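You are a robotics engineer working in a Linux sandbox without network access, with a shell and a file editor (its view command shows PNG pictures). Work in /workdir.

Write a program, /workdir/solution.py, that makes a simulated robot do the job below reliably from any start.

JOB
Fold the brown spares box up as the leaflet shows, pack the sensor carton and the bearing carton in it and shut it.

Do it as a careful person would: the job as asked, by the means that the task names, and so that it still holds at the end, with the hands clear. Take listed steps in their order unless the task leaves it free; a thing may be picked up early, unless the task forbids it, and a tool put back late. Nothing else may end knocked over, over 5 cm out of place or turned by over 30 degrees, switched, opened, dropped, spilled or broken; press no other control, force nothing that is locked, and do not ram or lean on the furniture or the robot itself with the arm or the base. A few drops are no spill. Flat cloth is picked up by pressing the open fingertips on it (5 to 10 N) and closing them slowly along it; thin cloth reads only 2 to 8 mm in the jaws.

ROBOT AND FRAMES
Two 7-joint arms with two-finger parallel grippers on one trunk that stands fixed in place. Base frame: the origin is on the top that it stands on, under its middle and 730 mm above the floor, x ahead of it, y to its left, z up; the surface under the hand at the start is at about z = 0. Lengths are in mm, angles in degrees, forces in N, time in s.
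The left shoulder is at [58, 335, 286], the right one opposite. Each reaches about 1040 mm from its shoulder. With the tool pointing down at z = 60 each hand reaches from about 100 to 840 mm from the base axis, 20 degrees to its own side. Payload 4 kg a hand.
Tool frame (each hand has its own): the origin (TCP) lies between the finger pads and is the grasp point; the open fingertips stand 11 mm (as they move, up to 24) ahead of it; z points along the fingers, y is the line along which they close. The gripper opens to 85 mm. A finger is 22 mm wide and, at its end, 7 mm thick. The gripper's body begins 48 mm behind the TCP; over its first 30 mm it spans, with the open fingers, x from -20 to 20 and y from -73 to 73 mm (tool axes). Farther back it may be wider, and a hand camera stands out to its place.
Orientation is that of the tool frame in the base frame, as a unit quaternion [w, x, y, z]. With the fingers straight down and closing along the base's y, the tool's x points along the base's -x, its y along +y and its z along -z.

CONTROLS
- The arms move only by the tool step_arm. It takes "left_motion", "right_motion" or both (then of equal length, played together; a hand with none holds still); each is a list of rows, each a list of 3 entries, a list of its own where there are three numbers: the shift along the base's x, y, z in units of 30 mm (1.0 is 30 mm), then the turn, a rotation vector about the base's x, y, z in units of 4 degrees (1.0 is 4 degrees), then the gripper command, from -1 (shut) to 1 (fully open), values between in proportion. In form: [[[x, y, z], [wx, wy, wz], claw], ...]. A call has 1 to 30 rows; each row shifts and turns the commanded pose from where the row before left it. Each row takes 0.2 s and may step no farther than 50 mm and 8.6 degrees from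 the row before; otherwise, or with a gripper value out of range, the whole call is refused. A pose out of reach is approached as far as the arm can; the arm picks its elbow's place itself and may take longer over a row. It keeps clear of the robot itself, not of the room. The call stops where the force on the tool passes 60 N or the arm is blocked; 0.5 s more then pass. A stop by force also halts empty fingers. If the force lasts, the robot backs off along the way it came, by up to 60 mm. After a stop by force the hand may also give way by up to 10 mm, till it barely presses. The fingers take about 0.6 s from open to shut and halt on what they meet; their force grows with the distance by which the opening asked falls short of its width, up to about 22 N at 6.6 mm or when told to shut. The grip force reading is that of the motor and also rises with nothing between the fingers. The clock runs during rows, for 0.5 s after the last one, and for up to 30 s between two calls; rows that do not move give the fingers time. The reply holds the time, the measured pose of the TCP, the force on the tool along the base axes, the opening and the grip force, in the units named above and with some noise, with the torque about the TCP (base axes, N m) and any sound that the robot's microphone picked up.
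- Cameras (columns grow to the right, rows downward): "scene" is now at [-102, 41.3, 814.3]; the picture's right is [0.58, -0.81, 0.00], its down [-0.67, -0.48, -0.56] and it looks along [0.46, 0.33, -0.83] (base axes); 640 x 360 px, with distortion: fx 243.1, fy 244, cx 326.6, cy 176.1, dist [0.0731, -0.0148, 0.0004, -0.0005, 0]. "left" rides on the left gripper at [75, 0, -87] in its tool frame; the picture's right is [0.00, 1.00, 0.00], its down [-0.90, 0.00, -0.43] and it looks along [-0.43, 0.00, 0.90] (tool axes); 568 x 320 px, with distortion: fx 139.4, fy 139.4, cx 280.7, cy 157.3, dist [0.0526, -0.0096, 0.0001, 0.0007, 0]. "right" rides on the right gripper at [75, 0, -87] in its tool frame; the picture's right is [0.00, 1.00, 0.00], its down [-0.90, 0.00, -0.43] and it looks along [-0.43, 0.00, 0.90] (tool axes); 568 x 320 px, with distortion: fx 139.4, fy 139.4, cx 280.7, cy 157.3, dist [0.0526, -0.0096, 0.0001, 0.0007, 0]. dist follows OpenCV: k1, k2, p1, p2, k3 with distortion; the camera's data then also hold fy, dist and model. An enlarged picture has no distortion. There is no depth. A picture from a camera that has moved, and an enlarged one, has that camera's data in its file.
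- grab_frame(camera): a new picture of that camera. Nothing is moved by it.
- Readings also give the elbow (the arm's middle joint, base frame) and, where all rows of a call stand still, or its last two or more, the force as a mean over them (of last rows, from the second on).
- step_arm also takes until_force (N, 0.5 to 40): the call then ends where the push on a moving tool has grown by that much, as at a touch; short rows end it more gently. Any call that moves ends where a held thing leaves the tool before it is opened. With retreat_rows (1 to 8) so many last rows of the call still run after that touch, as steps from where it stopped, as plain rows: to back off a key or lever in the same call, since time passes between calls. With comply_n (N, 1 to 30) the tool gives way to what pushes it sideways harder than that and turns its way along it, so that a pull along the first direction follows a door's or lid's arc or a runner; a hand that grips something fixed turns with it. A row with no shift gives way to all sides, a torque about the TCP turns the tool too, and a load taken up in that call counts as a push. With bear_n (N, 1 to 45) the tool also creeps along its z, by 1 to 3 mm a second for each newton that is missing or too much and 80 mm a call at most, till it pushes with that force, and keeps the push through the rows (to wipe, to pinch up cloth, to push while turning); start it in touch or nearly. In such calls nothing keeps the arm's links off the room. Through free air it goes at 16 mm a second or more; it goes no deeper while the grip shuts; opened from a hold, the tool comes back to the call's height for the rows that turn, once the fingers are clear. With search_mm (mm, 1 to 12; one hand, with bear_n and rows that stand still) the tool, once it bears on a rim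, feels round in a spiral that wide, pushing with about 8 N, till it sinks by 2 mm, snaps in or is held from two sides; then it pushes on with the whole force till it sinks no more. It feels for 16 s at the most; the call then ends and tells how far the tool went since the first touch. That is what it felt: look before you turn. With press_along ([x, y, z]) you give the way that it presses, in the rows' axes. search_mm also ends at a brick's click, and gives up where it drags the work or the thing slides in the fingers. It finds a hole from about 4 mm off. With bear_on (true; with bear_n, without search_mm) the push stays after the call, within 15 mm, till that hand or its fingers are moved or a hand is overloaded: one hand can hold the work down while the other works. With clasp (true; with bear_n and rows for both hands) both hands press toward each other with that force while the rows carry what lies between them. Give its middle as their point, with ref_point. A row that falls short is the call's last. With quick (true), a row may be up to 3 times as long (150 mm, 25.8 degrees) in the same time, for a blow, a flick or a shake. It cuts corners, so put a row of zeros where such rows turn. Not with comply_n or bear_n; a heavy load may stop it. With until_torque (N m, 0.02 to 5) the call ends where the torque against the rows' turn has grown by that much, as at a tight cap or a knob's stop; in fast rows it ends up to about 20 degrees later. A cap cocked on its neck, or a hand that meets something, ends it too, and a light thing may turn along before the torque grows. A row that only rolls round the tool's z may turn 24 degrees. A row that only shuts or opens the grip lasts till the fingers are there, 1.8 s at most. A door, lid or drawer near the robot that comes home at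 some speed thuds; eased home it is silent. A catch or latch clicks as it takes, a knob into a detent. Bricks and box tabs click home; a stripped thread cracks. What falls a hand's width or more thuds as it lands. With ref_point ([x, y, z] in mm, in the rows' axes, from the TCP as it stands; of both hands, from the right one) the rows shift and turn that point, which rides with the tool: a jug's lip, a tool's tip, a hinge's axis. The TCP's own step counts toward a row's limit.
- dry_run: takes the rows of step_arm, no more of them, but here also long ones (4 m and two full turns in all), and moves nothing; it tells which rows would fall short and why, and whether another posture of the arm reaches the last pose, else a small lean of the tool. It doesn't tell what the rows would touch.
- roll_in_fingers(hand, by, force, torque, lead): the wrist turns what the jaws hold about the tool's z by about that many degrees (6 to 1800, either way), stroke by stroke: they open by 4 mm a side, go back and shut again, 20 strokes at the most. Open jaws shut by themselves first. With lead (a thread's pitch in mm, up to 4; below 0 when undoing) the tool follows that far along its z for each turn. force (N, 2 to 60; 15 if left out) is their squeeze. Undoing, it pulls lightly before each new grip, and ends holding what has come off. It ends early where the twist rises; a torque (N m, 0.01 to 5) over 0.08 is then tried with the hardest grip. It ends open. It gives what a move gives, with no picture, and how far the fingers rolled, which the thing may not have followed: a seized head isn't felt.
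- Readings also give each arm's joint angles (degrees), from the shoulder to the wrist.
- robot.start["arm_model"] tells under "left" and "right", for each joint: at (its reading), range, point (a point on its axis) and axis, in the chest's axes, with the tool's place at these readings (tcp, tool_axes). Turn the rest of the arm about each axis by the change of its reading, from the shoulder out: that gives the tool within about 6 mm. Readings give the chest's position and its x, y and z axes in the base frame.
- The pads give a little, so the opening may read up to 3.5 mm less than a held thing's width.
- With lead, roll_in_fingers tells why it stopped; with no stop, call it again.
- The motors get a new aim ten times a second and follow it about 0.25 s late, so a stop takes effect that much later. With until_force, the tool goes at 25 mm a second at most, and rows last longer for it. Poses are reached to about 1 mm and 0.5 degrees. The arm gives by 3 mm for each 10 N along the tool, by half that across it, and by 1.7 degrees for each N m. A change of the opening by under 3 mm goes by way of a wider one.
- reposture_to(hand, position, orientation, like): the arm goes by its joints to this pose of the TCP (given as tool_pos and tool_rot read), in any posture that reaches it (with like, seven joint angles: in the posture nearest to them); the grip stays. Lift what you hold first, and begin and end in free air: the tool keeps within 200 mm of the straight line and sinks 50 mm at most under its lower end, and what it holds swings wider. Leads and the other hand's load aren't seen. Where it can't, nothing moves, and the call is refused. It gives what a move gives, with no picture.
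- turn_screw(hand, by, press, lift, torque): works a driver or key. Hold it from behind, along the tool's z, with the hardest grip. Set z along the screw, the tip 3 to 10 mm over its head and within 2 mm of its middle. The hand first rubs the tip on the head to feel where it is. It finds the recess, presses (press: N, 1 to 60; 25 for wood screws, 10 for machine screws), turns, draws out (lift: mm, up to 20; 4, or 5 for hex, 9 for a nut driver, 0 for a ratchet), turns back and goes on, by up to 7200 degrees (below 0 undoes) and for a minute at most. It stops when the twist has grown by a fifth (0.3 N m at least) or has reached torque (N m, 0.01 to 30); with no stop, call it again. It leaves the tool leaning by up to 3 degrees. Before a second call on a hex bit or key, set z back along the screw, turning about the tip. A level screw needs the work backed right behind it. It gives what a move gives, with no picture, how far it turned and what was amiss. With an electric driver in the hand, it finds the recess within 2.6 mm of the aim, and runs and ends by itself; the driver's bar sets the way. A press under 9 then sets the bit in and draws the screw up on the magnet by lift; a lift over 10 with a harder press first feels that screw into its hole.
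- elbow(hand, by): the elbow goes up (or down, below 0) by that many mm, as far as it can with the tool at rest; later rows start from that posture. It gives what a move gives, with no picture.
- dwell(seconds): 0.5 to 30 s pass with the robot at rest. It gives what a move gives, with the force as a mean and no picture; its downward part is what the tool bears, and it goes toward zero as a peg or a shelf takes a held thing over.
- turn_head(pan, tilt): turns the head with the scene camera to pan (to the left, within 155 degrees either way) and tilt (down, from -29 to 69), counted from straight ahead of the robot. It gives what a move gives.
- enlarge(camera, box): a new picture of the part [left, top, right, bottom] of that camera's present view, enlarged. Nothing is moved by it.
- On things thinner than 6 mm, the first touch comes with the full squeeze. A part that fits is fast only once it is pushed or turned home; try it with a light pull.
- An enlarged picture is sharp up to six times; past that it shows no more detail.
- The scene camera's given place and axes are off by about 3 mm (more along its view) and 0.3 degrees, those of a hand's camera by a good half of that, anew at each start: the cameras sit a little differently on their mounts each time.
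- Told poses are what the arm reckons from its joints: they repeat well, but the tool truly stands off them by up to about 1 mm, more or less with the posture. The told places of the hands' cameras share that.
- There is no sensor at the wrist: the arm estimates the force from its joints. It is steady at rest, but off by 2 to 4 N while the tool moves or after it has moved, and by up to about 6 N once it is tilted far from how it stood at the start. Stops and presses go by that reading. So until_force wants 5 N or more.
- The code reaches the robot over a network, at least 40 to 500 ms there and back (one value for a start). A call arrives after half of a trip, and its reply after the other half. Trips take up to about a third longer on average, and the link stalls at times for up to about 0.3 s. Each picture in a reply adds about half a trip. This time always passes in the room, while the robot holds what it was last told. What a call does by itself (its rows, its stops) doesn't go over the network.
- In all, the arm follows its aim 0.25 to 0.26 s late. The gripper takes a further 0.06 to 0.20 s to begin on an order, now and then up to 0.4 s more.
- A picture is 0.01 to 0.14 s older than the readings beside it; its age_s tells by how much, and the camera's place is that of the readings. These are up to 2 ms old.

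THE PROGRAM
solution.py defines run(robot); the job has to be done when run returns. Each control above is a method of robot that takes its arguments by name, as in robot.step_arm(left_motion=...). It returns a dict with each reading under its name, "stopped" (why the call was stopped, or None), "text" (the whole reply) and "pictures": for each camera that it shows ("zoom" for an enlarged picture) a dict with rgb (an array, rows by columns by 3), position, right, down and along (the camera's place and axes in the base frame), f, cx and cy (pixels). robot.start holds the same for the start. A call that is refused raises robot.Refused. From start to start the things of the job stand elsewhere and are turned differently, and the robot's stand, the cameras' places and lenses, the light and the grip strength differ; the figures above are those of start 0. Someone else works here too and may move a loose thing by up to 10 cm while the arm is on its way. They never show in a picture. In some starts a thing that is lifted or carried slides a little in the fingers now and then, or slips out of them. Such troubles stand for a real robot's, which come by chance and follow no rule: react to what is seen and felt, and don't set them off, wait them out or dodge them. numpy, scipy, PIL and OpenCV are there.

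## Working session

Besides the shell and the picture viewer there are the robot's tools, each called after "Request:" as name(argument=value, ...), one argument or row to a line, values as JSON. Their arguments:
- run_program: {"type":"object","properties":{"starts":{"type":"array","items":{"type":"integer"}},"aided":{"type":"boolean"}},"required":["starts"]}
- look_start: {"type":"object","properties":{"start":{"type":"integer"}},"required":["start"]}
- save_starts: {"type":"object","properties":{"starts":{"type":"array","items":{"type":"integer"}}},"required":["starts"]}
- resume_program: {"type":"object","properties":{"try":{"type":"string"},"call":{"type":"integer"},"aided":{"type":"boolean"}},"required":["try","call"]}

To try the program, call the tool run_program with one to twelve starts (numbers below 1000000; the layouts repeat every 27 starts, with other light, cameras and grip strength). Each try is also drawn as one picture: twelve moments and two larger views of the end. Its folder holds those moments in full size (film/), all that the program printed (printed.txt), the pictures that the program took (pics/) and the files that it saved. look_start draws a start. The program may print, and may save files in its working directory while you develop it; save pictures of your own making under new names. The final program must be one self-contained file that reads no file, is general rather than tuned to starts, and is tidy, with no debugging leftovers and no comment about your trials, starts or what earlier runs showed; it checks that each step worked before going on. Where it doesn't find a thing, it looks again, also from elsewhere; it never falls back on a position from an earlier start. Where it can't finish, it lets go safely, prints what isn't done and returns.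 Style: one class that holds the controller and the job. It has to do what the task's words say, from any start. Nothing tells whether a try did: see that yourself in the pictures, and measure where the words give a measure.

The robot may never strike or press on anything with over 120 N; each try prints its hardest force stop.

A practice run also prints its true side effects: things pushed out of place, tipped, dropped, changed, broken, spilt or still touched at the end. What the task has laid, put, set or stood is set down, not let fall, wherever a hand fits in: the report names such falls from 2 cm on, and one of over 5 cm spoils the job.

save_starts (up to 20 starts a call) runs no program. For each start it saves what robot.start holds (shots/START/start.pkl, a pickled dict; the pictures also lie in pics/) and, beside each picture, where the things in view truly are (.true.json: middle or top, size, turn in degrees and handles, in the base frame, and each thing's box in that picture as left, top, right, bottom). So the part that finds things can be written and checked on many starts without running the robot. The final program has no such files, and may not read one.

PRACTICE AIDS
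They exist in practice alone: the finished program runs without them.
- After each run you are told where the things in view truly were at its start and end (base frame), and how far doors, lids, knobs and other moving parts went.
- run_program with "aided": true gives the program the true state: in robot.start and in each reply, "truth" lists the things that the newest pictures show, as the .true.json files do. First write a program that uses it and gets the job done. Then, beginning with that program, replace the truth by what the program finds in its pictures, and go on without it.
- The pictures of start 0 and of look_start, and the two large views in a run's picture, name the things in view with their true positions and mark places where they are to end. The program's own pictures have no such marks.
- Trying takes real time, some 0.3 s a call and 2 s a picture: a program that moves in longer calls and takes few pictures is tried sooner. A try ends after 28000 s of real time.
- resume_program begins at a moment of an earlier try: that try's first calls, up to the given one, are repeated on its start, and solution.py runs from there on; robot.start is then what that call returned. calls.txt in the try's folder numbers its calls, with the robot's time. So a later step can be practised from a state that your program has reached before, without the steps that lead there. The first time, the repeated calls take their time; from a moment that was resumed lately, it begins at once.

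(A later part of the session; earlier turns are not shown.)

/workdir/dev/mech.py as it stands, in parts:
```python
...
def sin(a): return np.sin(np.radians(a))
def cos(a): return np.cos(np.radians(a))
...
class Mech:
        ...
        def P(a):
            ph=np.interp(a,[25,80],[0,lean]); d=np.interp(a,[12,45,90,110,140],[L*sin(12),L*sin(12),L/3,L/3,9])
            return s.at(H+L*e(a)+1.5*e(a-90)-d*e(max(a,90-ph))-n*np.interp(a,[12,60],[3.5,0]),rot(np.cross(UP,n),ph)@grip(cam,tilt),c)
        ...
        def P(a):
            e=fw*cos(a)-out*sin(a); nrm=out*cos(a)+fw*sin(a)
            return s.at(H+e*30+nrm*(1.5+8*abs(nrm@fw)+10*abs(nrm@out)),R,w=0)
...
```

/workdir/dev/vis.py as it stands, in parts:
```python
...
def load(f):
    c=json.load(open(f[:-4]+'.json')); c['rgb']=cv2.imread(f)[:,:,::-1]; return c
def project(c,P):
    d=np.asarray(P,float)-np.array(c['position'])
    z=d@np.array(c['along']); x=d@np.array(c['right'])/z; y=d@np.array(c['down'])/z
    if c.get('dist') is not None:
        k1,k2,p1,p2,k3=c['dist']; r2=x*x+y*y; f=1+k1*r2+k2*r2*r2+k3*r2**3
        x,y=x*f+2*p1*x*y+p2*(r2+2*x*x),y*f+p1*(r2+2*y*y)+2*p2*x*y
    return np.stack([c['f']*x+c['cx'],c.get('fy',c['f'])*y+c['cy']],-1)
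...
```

View /workdir/pics/a.png

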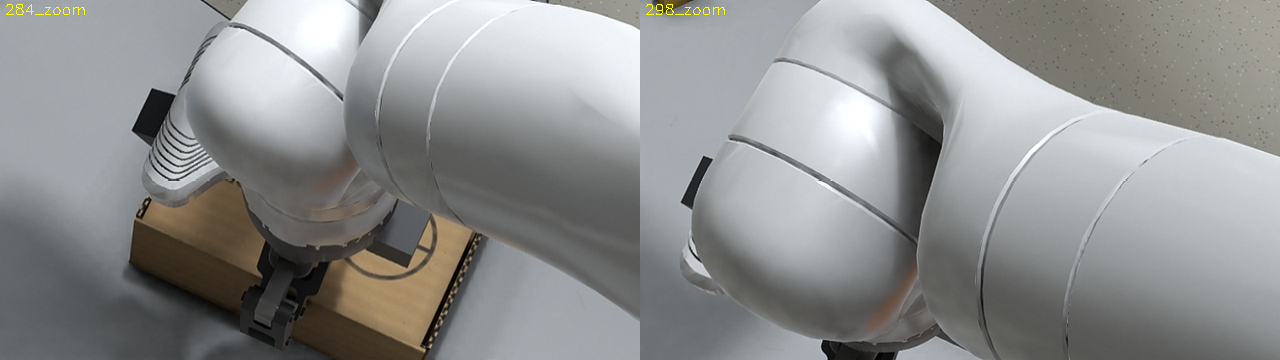

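```bash
cd /workdir; ls shots/8 shots/8/pics; python - <<'E'
import json
t=json.load(open('shots/8/pics/000_scene.true.json'))
print(type(t)); 
L=t if isinstance(t,list) else t.get('things',t)
for x in L: print({k:v for k,v in x.items() if k not in('box',)})
E
```

```text
shots/8:
pics
start.pkl

shots/8/pics:
000_left.json
000_left.png
000_left.true.json
000_right.json
000_right.png
000_right.true.json
000_scene.json
000_scene.png
000_scene.true.json
<class 'dict'>
{'name': 'brown spares box', 'centre': [385.0, 344.0, 2.0], 'size': [173.0, 133.0, 3.0], 'yaw': -173.0, 'tilt': 0, 'foot_top_z': [0.0, 3.0]}
{'name': 'sensor carton', 'centre': [445.0, 574.0, 10.0], 'size': [72.0, 44.0, 19.0], 'yaw': 24.0, 'tilt': 0, 'foot_top_z': [0.0, 19.0]}
{'name': 'brown spares box inside', 'top': [385.0, 342.0, 3.0], 'size': [146.0, 96.0], 'yaw': -173.0}
{'name': 'bearing carton', 'centre': [247.0, 550.0, 10.0], 'size': [50.0, 40.0, 20.0], 'yaw': 144.0, 'tilt': 0, 'foot_top_z': [0.0, 20.0]}
{'name': 'brown spares box inner wall', 'centre': [367.0, 486.0, 2.0], 'handles': [[366.0, 501.0, 2.0]], 'moves': 'turns', 'axis': [0.99, 0.12, 0.0], 'pivot': [370.0, 463.0, 2.0], 'now': 0.0, 'shut_open': [90.0, 0.0]}
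{'name': 'brown spares box wall top', 'centre': [371.0, 460.0, 2.0], 'moves': 'turns', 'axis': [0.99, 0.12, 0.0], 'pivot': [371.0, 457.0, 2.0], 'now': -0.0, 'shut_open': [90.0, 0.0]}
{'name': 'brown spares box front wall', 'centre': [374.0, 433.0, 2.0], 'moves': 'turns', 'axis': [0.99, 0.12, 0.0], 'pivot': [377.0, 410.0, 2.0], 'now': -0.0, 'shut_open': [90.0, 0.0]}
{'name': 'brown spares box right front ear', 'centre': [264.0, 422.0, 2.0], 'handles': [[266.0, 445.0, 2.0]], 'moves': 'turns', 'axis': [0.99, 0.12, 0.0], 'pivot': [267.0, 393.0, 2.0], 'now': -0.0, 'shut_open': [90.0, 0.0]}
{'name': 'brown spares box left front ear', 'centre': [483.0, 449.0, 2.0], 'handles': [[471.0, 470.0, 2.0]], 'moves': 'turns', 'axis': [0.99, 0.12, 0.0], 'pivot': [487.0, 420.0, 2.0], 'now': -0.0, 'shut_open': [90.0, 0.0]}
{'name': 'brown spares box lid flap', 'centre': [416.0, 90.0, 2.0], 'handles': [[418.0, 78.0, 2.0]], 'moves': 'turns', 'axis': [-0.99, -0.12, 0.0], 'pivot': [414.0, 109.0, 2.0], 'now': 0.0, 'shut_open': [90.0, 0.0]}
{'name': 'orange t-shirt', 'centre': [315.0, -152.0, 13.0], 'corners': [[492.0, -327.0, 8.0], [484.0, 13.0, 16.0], [181.0, 46.0, 7.0], [219.0, -280.0, 14.0]], 'top_z': 71.0, 'own_corners': [[484.0, 13.0, 16.0], [492.0, -327.0, 8.0], [273.0, -280.0, 1.0], [175.0, 36.0, 5.0]], 'lies_open': 0.55, 'neck': [212.0, -244.0, 2.0]}
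{'name': 'brown spares box right lid wing', 'centre': [308.0, 155.0, 2.0], 'handles': [[296.0, 142.0, 2.0]], 'moves': 'turns', 'axis': [-0.12, 0.99, 0.0], 'pivot': [325.0, 160.0, 2.0], 'now': 0.0, 'shut_open': [90.0, 0.0]}
{'name': 'brown spares box lid', 'centre': [406.0, 170.0, 2.0], 'moves': 'turns', 'axis': [-0.99, -0.12, 0.0], 'pivot': [399.0, 231.0, 2.0], 'now': -0.0, 'shut_open': [90.0, 0.0]}
{'name': 'blue plug', 'centre': [249.0, 735.0, 6.0], 'size': [12.0, 12.0, 46.0], 'yaw': -90.0, 'tilt': 90, 'foot_top_z': [0.0, 12.0]}
{'name': 'brown spares box right side', 'centre': [276.0, 330.0, 2.0], 'moves': 'turns', 'axis': [-0.12, 0.99, 0.0], 'pivot': [299.0, 333.0, 2.0], 'now': 0.0, 'shut_open': [90.0, 0.0]}
{'name': 'brown spares box left side', 'centre': [494.0, 357.0, 2.0], 'moves': 'turns', 'axis': [0.12, -0.99, 0.0], 'pivot': [471.0, 354.0, 2.0], 'now': -0.0, 'shut_open': [90.0, 0.0]}
```

```bash
cd /workdir; cat > dev/maps.py <<'E'
import json,numpy as np,cv2,sys,glob
sys.path.insert(0,'dev'); from vis import *
half=[(82,-170),(82,-121),(87,-114.5),(87,-66.5),(89.5,-66),(89.5,-118),(121,-118),(132,-98),(134,-63),(134,63),(132,98),(121,118),(89.5,118),(89.5,66),(87,66.5),(87,113.5),(82,120),(122,163),(122,215),(82,230),(76,238),(67,277)]
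OUT=np.array(half+[(-u,v) for u,v in half[::-1]],float)
def truth(n):
    T={}
    for f in glob.glob(f'shots/{n}/pics/*.true.json'):
        t=json.load(open(f)); 
        for x in (t if isinstance(t,list) else t['things']): T[x['name']]=x
    return T
if __name__=='__main__':
  tiles=[]
  xs=np.arange(650,-150,-3.); ys=np.arange(800,-200,-3.)
  X,Y=np.meshgrid(xs,ys,indexing='ij')
  for n in range(27):
    T=truth(n); c=load(f'shots/{n}/pics/000_scene.png')
    uv=project(c,np.stack([X,Y,0*X],-1)).astype(np.float32)
    im=cv2.remap(np.ascontiguousarray(c['rgb'][:,:,::-1]),uv[...,0],uv[...,1],1)
    px=lambda P:np.c_[(800-P[:,1])/3,(650-P[:,0])/3].astype(np.int32)
    b=T['brown spares box']; a=np.radians(b['yaw']); R=np.array([[np.cos(a),-np.sin(a)],[np.sin(a),np.cos(a)]])
    cv2.polylines(im,[px(OUT@R.T+b['centre'][:2])],True,(0,255,0),1)
    s=f"{n}: box {b['centre'][0]:.0f},{b['centre'][1]:.0f} y{b['yaw']%360:.0f}"
    for k in('sensor carton','bearing carton'):
        if k in T:
            t=T[k]; a=np.radians(t['yaw']); R=np.array([[np.cos(a),-np.sin(a)],[np.sin(a),np.cos(a)]])
            cv2.polylines(im,[px(np.array([[1,1],[1,-1],[-1,-1],[-1,1]])*t['size'][:2]/2@R.T+t['centre'][:2])],True,(255,0,255),1); s+=f" {k[0]} {t['centre'][0]:.0f},{t['centre'][1]:.0f}"
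    if 'orange t-shirt' in T: s+=' T '+str([[int(v) for v in q[:2]] for q in T['orange t-shirt']['corners'] if q[1]>T['orange t-shirt']['centre'][1]])
    print(s,[k for k in T if 'spares' not in k and 'carton' not in k and 'shirt' not in k])
    cv2.circle(im,tuple(px(np.array([[60,330.]]))[0].tolist()),15,(0,0,255),1); cv2.putText(im,str(n),(4,16),0,.6,(0,255,255),2); tiles.append(im)
  for k in range(2):
    t=tiles[k*15:k*15+15]; t+=[t[0]*0]*(15-len(t))
    cv2.imwrite(f'pics/m{k}.png',np.vstack([np.hstack(t[i:i+5]) for i in range(0,15,5)]))
E
python dev/maps.py
```

```text
0: box 349,406 y110 s 360,631 b 250,593 T [[434, 63], [131, 96]] ['blue plug']
1: box 325,319 y103 s 428,523 b 224,538 T [[434, -37], [131, -4]] ['blue plug', 'yellow plug']
2: box 311,401 y97 s 291,626 b 135,612 T [[434, 63], [131, 96]] ['green plug', 'grey plug', 'yellow plug', 'blue plug', 'wiring chart']
3: box 284,398 y126 s 299,611 b 203,598 T [[434, 63], [131, 96]] ['blue plug', 'yellow plug', 'grey plug', 'green plug']
4: box 266,344 y97 s 407,539 b 196,549 T [[484, 13], [181, 46]] ['yellow plug', 'blue plug', 'grey plug', 'green plug', 'wiring chart']
5: box 358,335 y70 s 413,555 b 215,561 T [[484, 13], [181, 46]] ['yellow plug', 'blue plug', 'grey plug', 'green plug', 'wiring chart']
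6: box 238,401 y69 s 311,572 b 225,608 T [[434, 64], [131, 96]] ['blue plug', 'grey plug', 'yellow plug', 'green plug']
7: box 224,334 y237 s 122,617 b 314,647 T [[434, 64], [131, 96]] ['green plug', 'grey plug', 'yellow plug', 'blue plug', 'wiring chart']
8: box 385,344 y187 s 445,574 b 247,550 T [[484, 13], [181, 46]] ['blue plug']
9: box 336,346 y83 s 391,533 b 199,516 T [[434, -37], [131, -4]] ['green plug', 'grey plug', 'yellow plug', 'blue plug', 'wiring chart']
10: box 248,264 y63 s 341,461 b 217,521 T [[434, -37], [131, -4]] ['blue plug', 'yellow plug']
11: box 320,314 y85 s 229,518 b 396,543 T [[434, -37], [131, -4]] []
12: box 245,293 y53 s 373,486 b 224,504 T [[434, -37], [131, -4]] ['blue plug', 'yellow plug']
13: box 341,329 y73 s 368,504 b 264,516 T [[434, -37], [131, -4]] ['blue plug']
14: box 289,302 y69 s 373,486 b 228,516 T [[434, -36], [131, -4]] []
15: box 353,336 y203 s 363,630 b 222,619 T [[484, 114], [181, 146]] ['yellow plug', 'blue plug', 'grey plug', 'green plug']
16: box 274,430 y97 s 383,605 b 154,602 T [[434, 63], [131, 96]] ['green plug', 'grey plug', 'yellow plug', 'blue plug', 'wiring chart']
17: box 236,316 y129 s 392,507 b 184,515 T [[434, -37], [131, -4]] ['green plug', 'grey plug', 'yellow plug', 'blue plug', 'wiring chart']
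18: box 233,321 y220 s 351,516 b 177,593 T [[434, 63], [131, 96]] ['green plug', 'grey plug', 'yellow plug', 'blue plug', 'wiring chart']
19: box 216,183 y103 s 346,400 b 209,412 ['blue plug', 'yellow plug', 'grey plug']
20: box 287,287 y97 s 373,516 b 244,548 T [[434, -37], [131, -4]] ['blue plug']
21: box 313,411 y90 s 125,610 b 258,617 T [[434, 63], [131, 96]] ['green plug', 'grey plug', 'yellow plug', 'blue plug', 'wiring chart']
22: box 304,346 y98 s 269,534 b 168,625 T [[484, 13], [181, 46]] ['green plug', 'grey plug', 'yellow plug', 'blue plug', 'wiring chart', 'box leaflet']
23: box 308,391 y118 s 215,590 b 78,609 T [[434, 63], [131, 96]] ['grey plug', 'green plug', 'yellow plug', 'blue plug', 'box leaflet']
24: box 298,419 y115 s 373,620 b 174,605 T [[434, 64], [131, 96]] ['green plug', 'grey plug', 'yellow plug', 'blue plug', 'wiring chart', 'box leaflet']
25: box 233,223 y139 s 359,444 b 361,539 T [[434, -37], [132, -4]] []
26: box 245,416 y79 s 368,609 b 191,590 T [[434, 63], [131, 96]] ['blue plug', 'yellow plug', 'grey plug', 'green plug']
```

View /workdir/pics/m0.png

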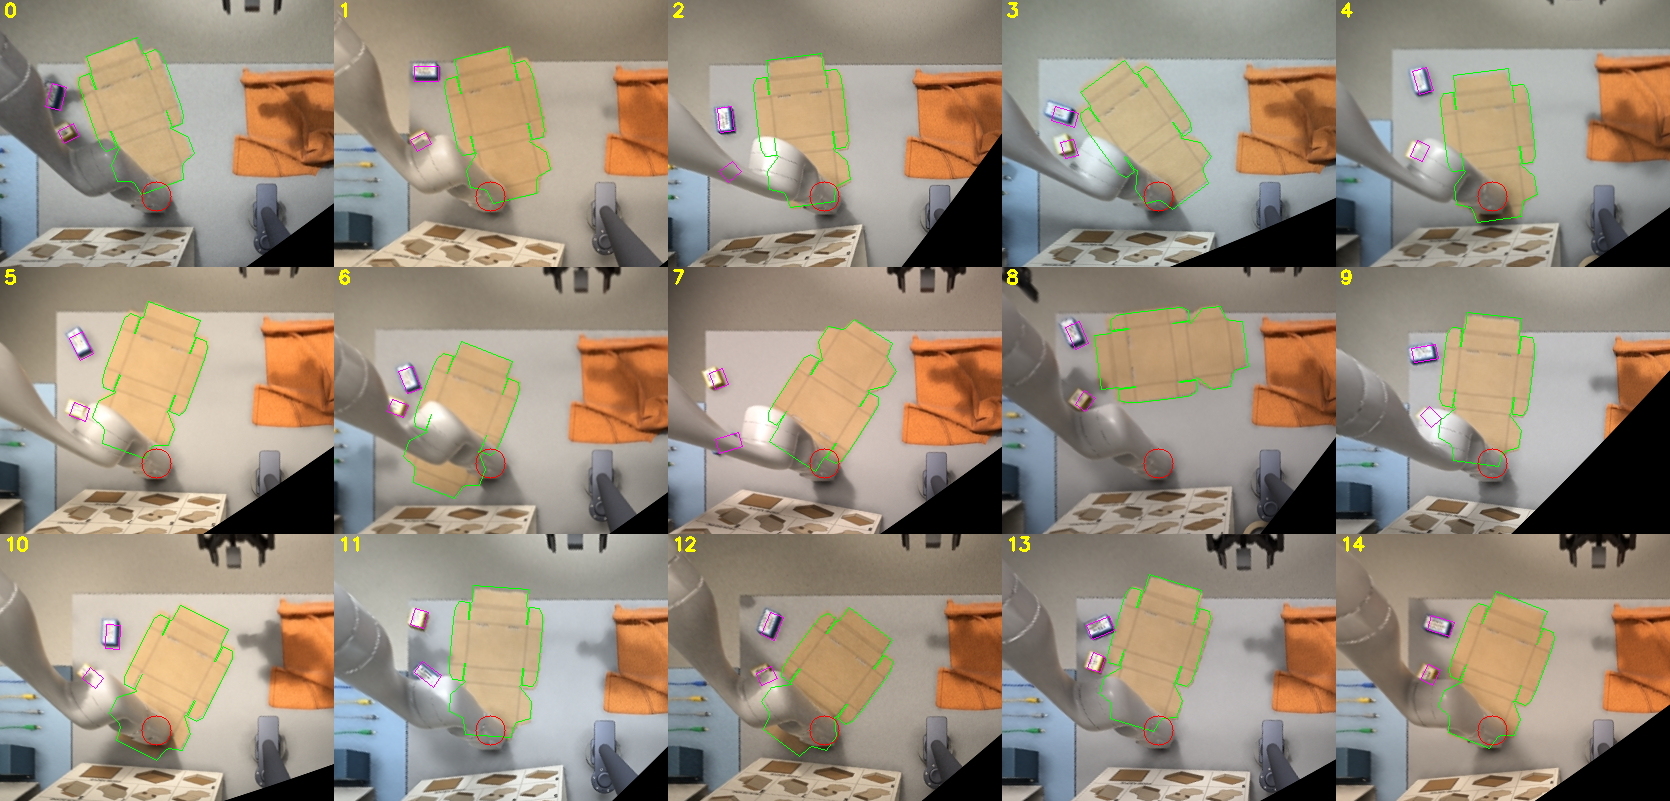

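View /workdir/pics/m1.png

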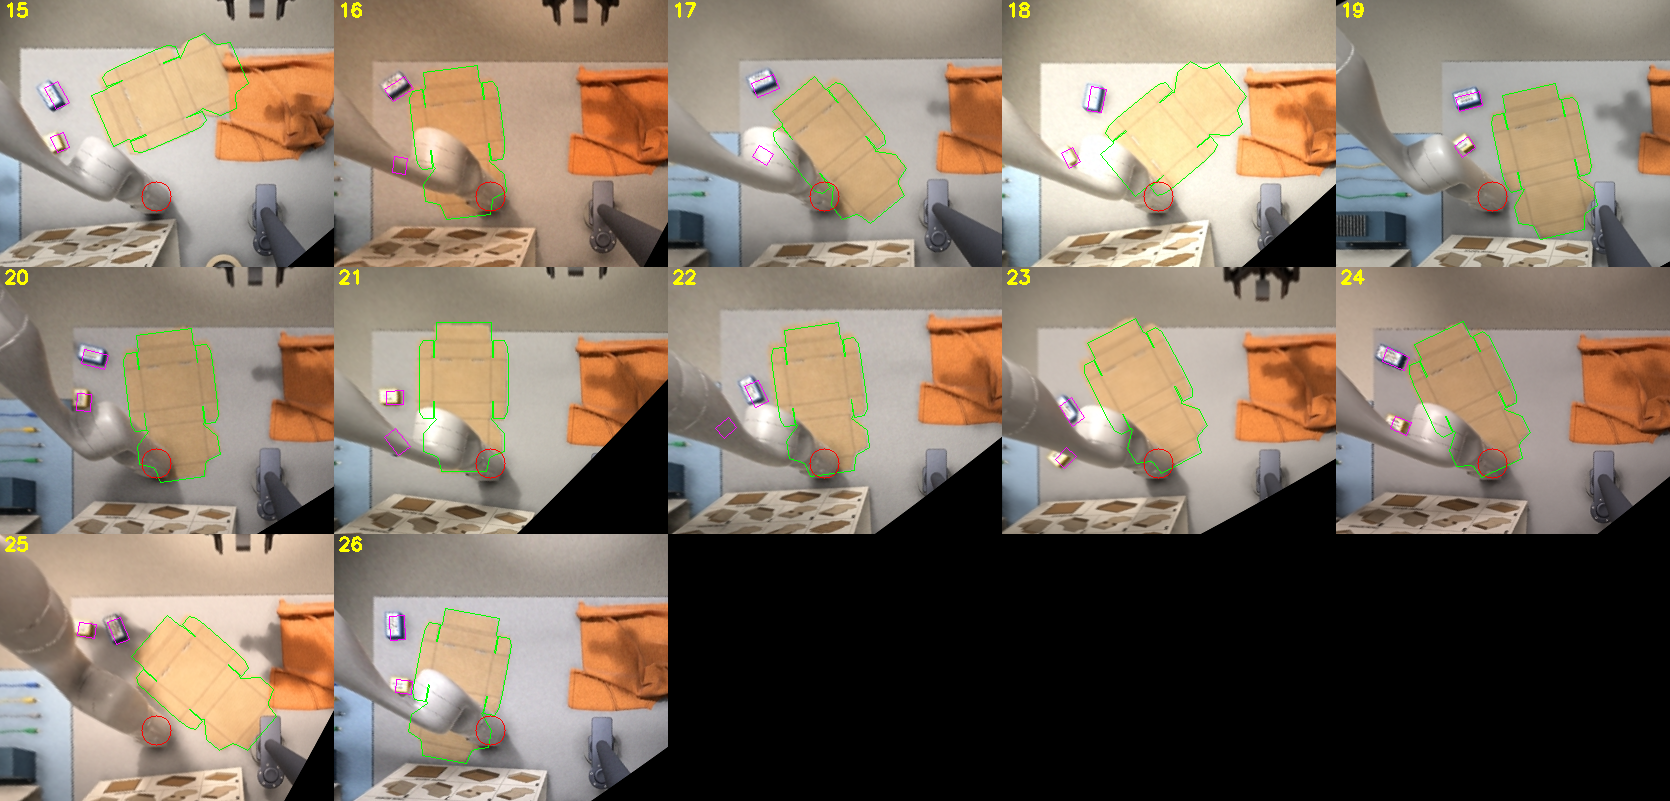

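View /workdir/pics/ortho.png

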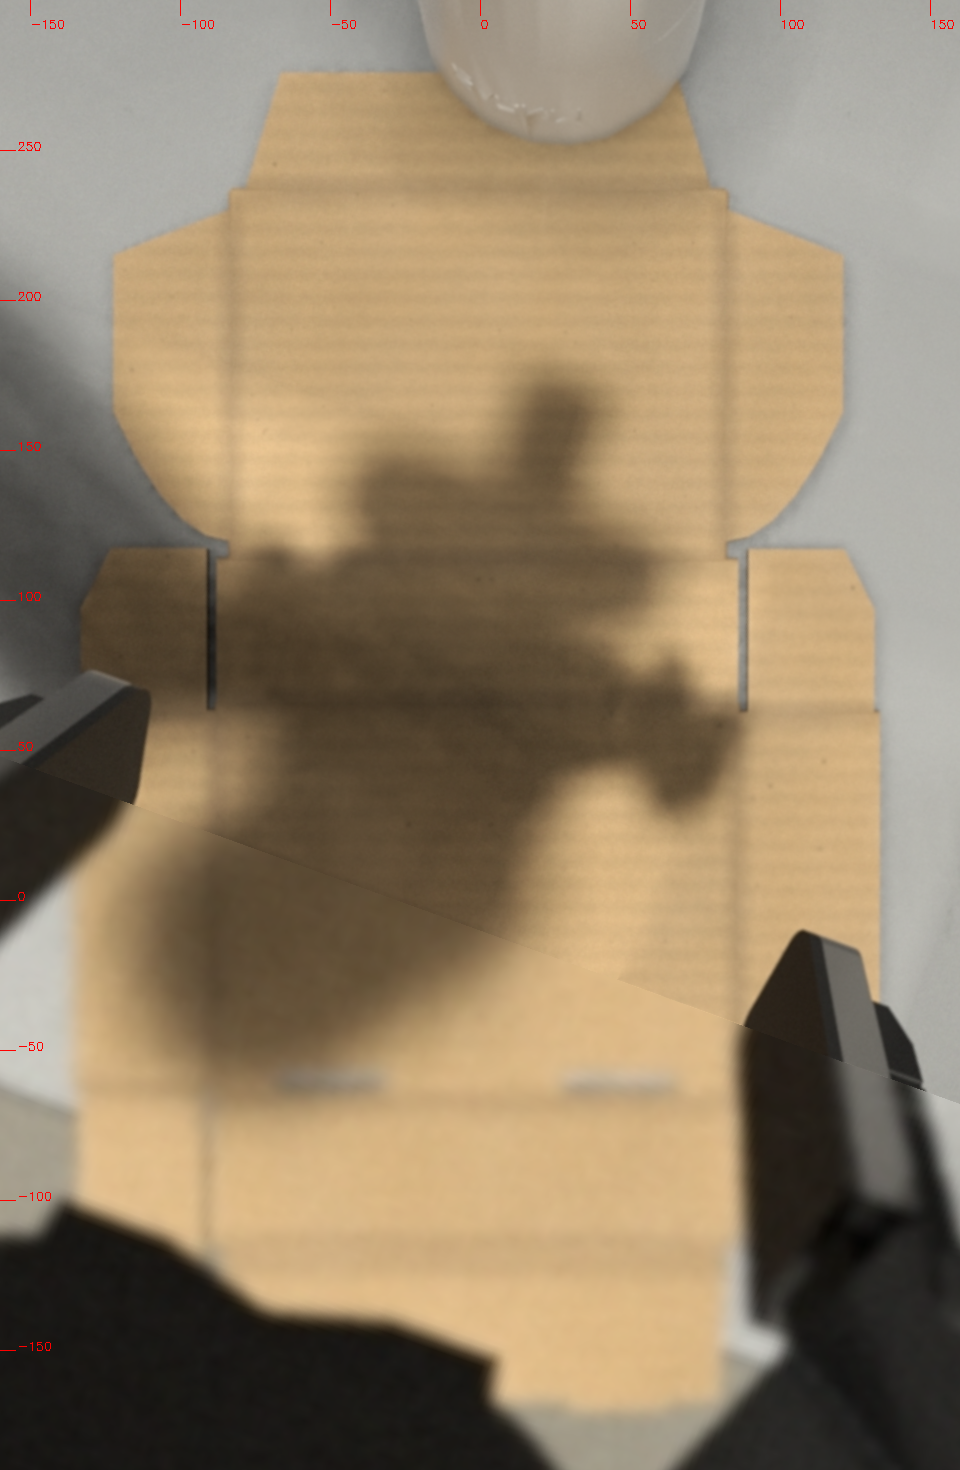

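```bash
cd /workdir
python - <<'E'
import pickle,numpy as np,sys
sys.path.insert(0,'dev')
from maps import truth
d=pickle.load(open('shots/15/start.pkl','rb'))
print(d.keys()); print({k:(v if not hasattr(v,'shape') else v.shape) for k,v in d['left'].items()})
T=truth(15); print({k[17:]:v.get('now') for k,v in T.items() if 'spares' in k}, T['brown spares box'], T['orange t-shirt'])
for n in range(27):
    d=pickle.load(open(f'shots/{n}/start.pkl','rb')); print(n,d['left_tool_pos'],np.round(d['left_tool_rot'],2),d['right_tool_pos'],np.round(d['right_tool_rot'],2),d.get('head pan, tilt'),np.round(d['scene']['position']),round(d['scene']['f']),round(d['left']['f']),d['left']['rgb'].shape, d['left_gripper_width'])
E
```

```text
dict_keys(['stopped', 'text', 'time_s', 'left_tool_pos', 'left_tool_rot', 'left_force', 'left_ft_torque', 'left_gripper_width', 'left_grip_force', 'left_joint angles', 'left_elbow', 'right_tool_pos', 'right_tool_rot', 'right_force', 'right_ft_torque', 'right_gripper_width', 'right_grip_force', 'right_joint angles', 'right_elbow', 'chest position', 'chest axes', 'head pan, tilt', 'pictures', 'arm_model'])Traceback (most recent call last):
  File "<stdin>", line 5, in <module>
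KeyError: 'left'
```

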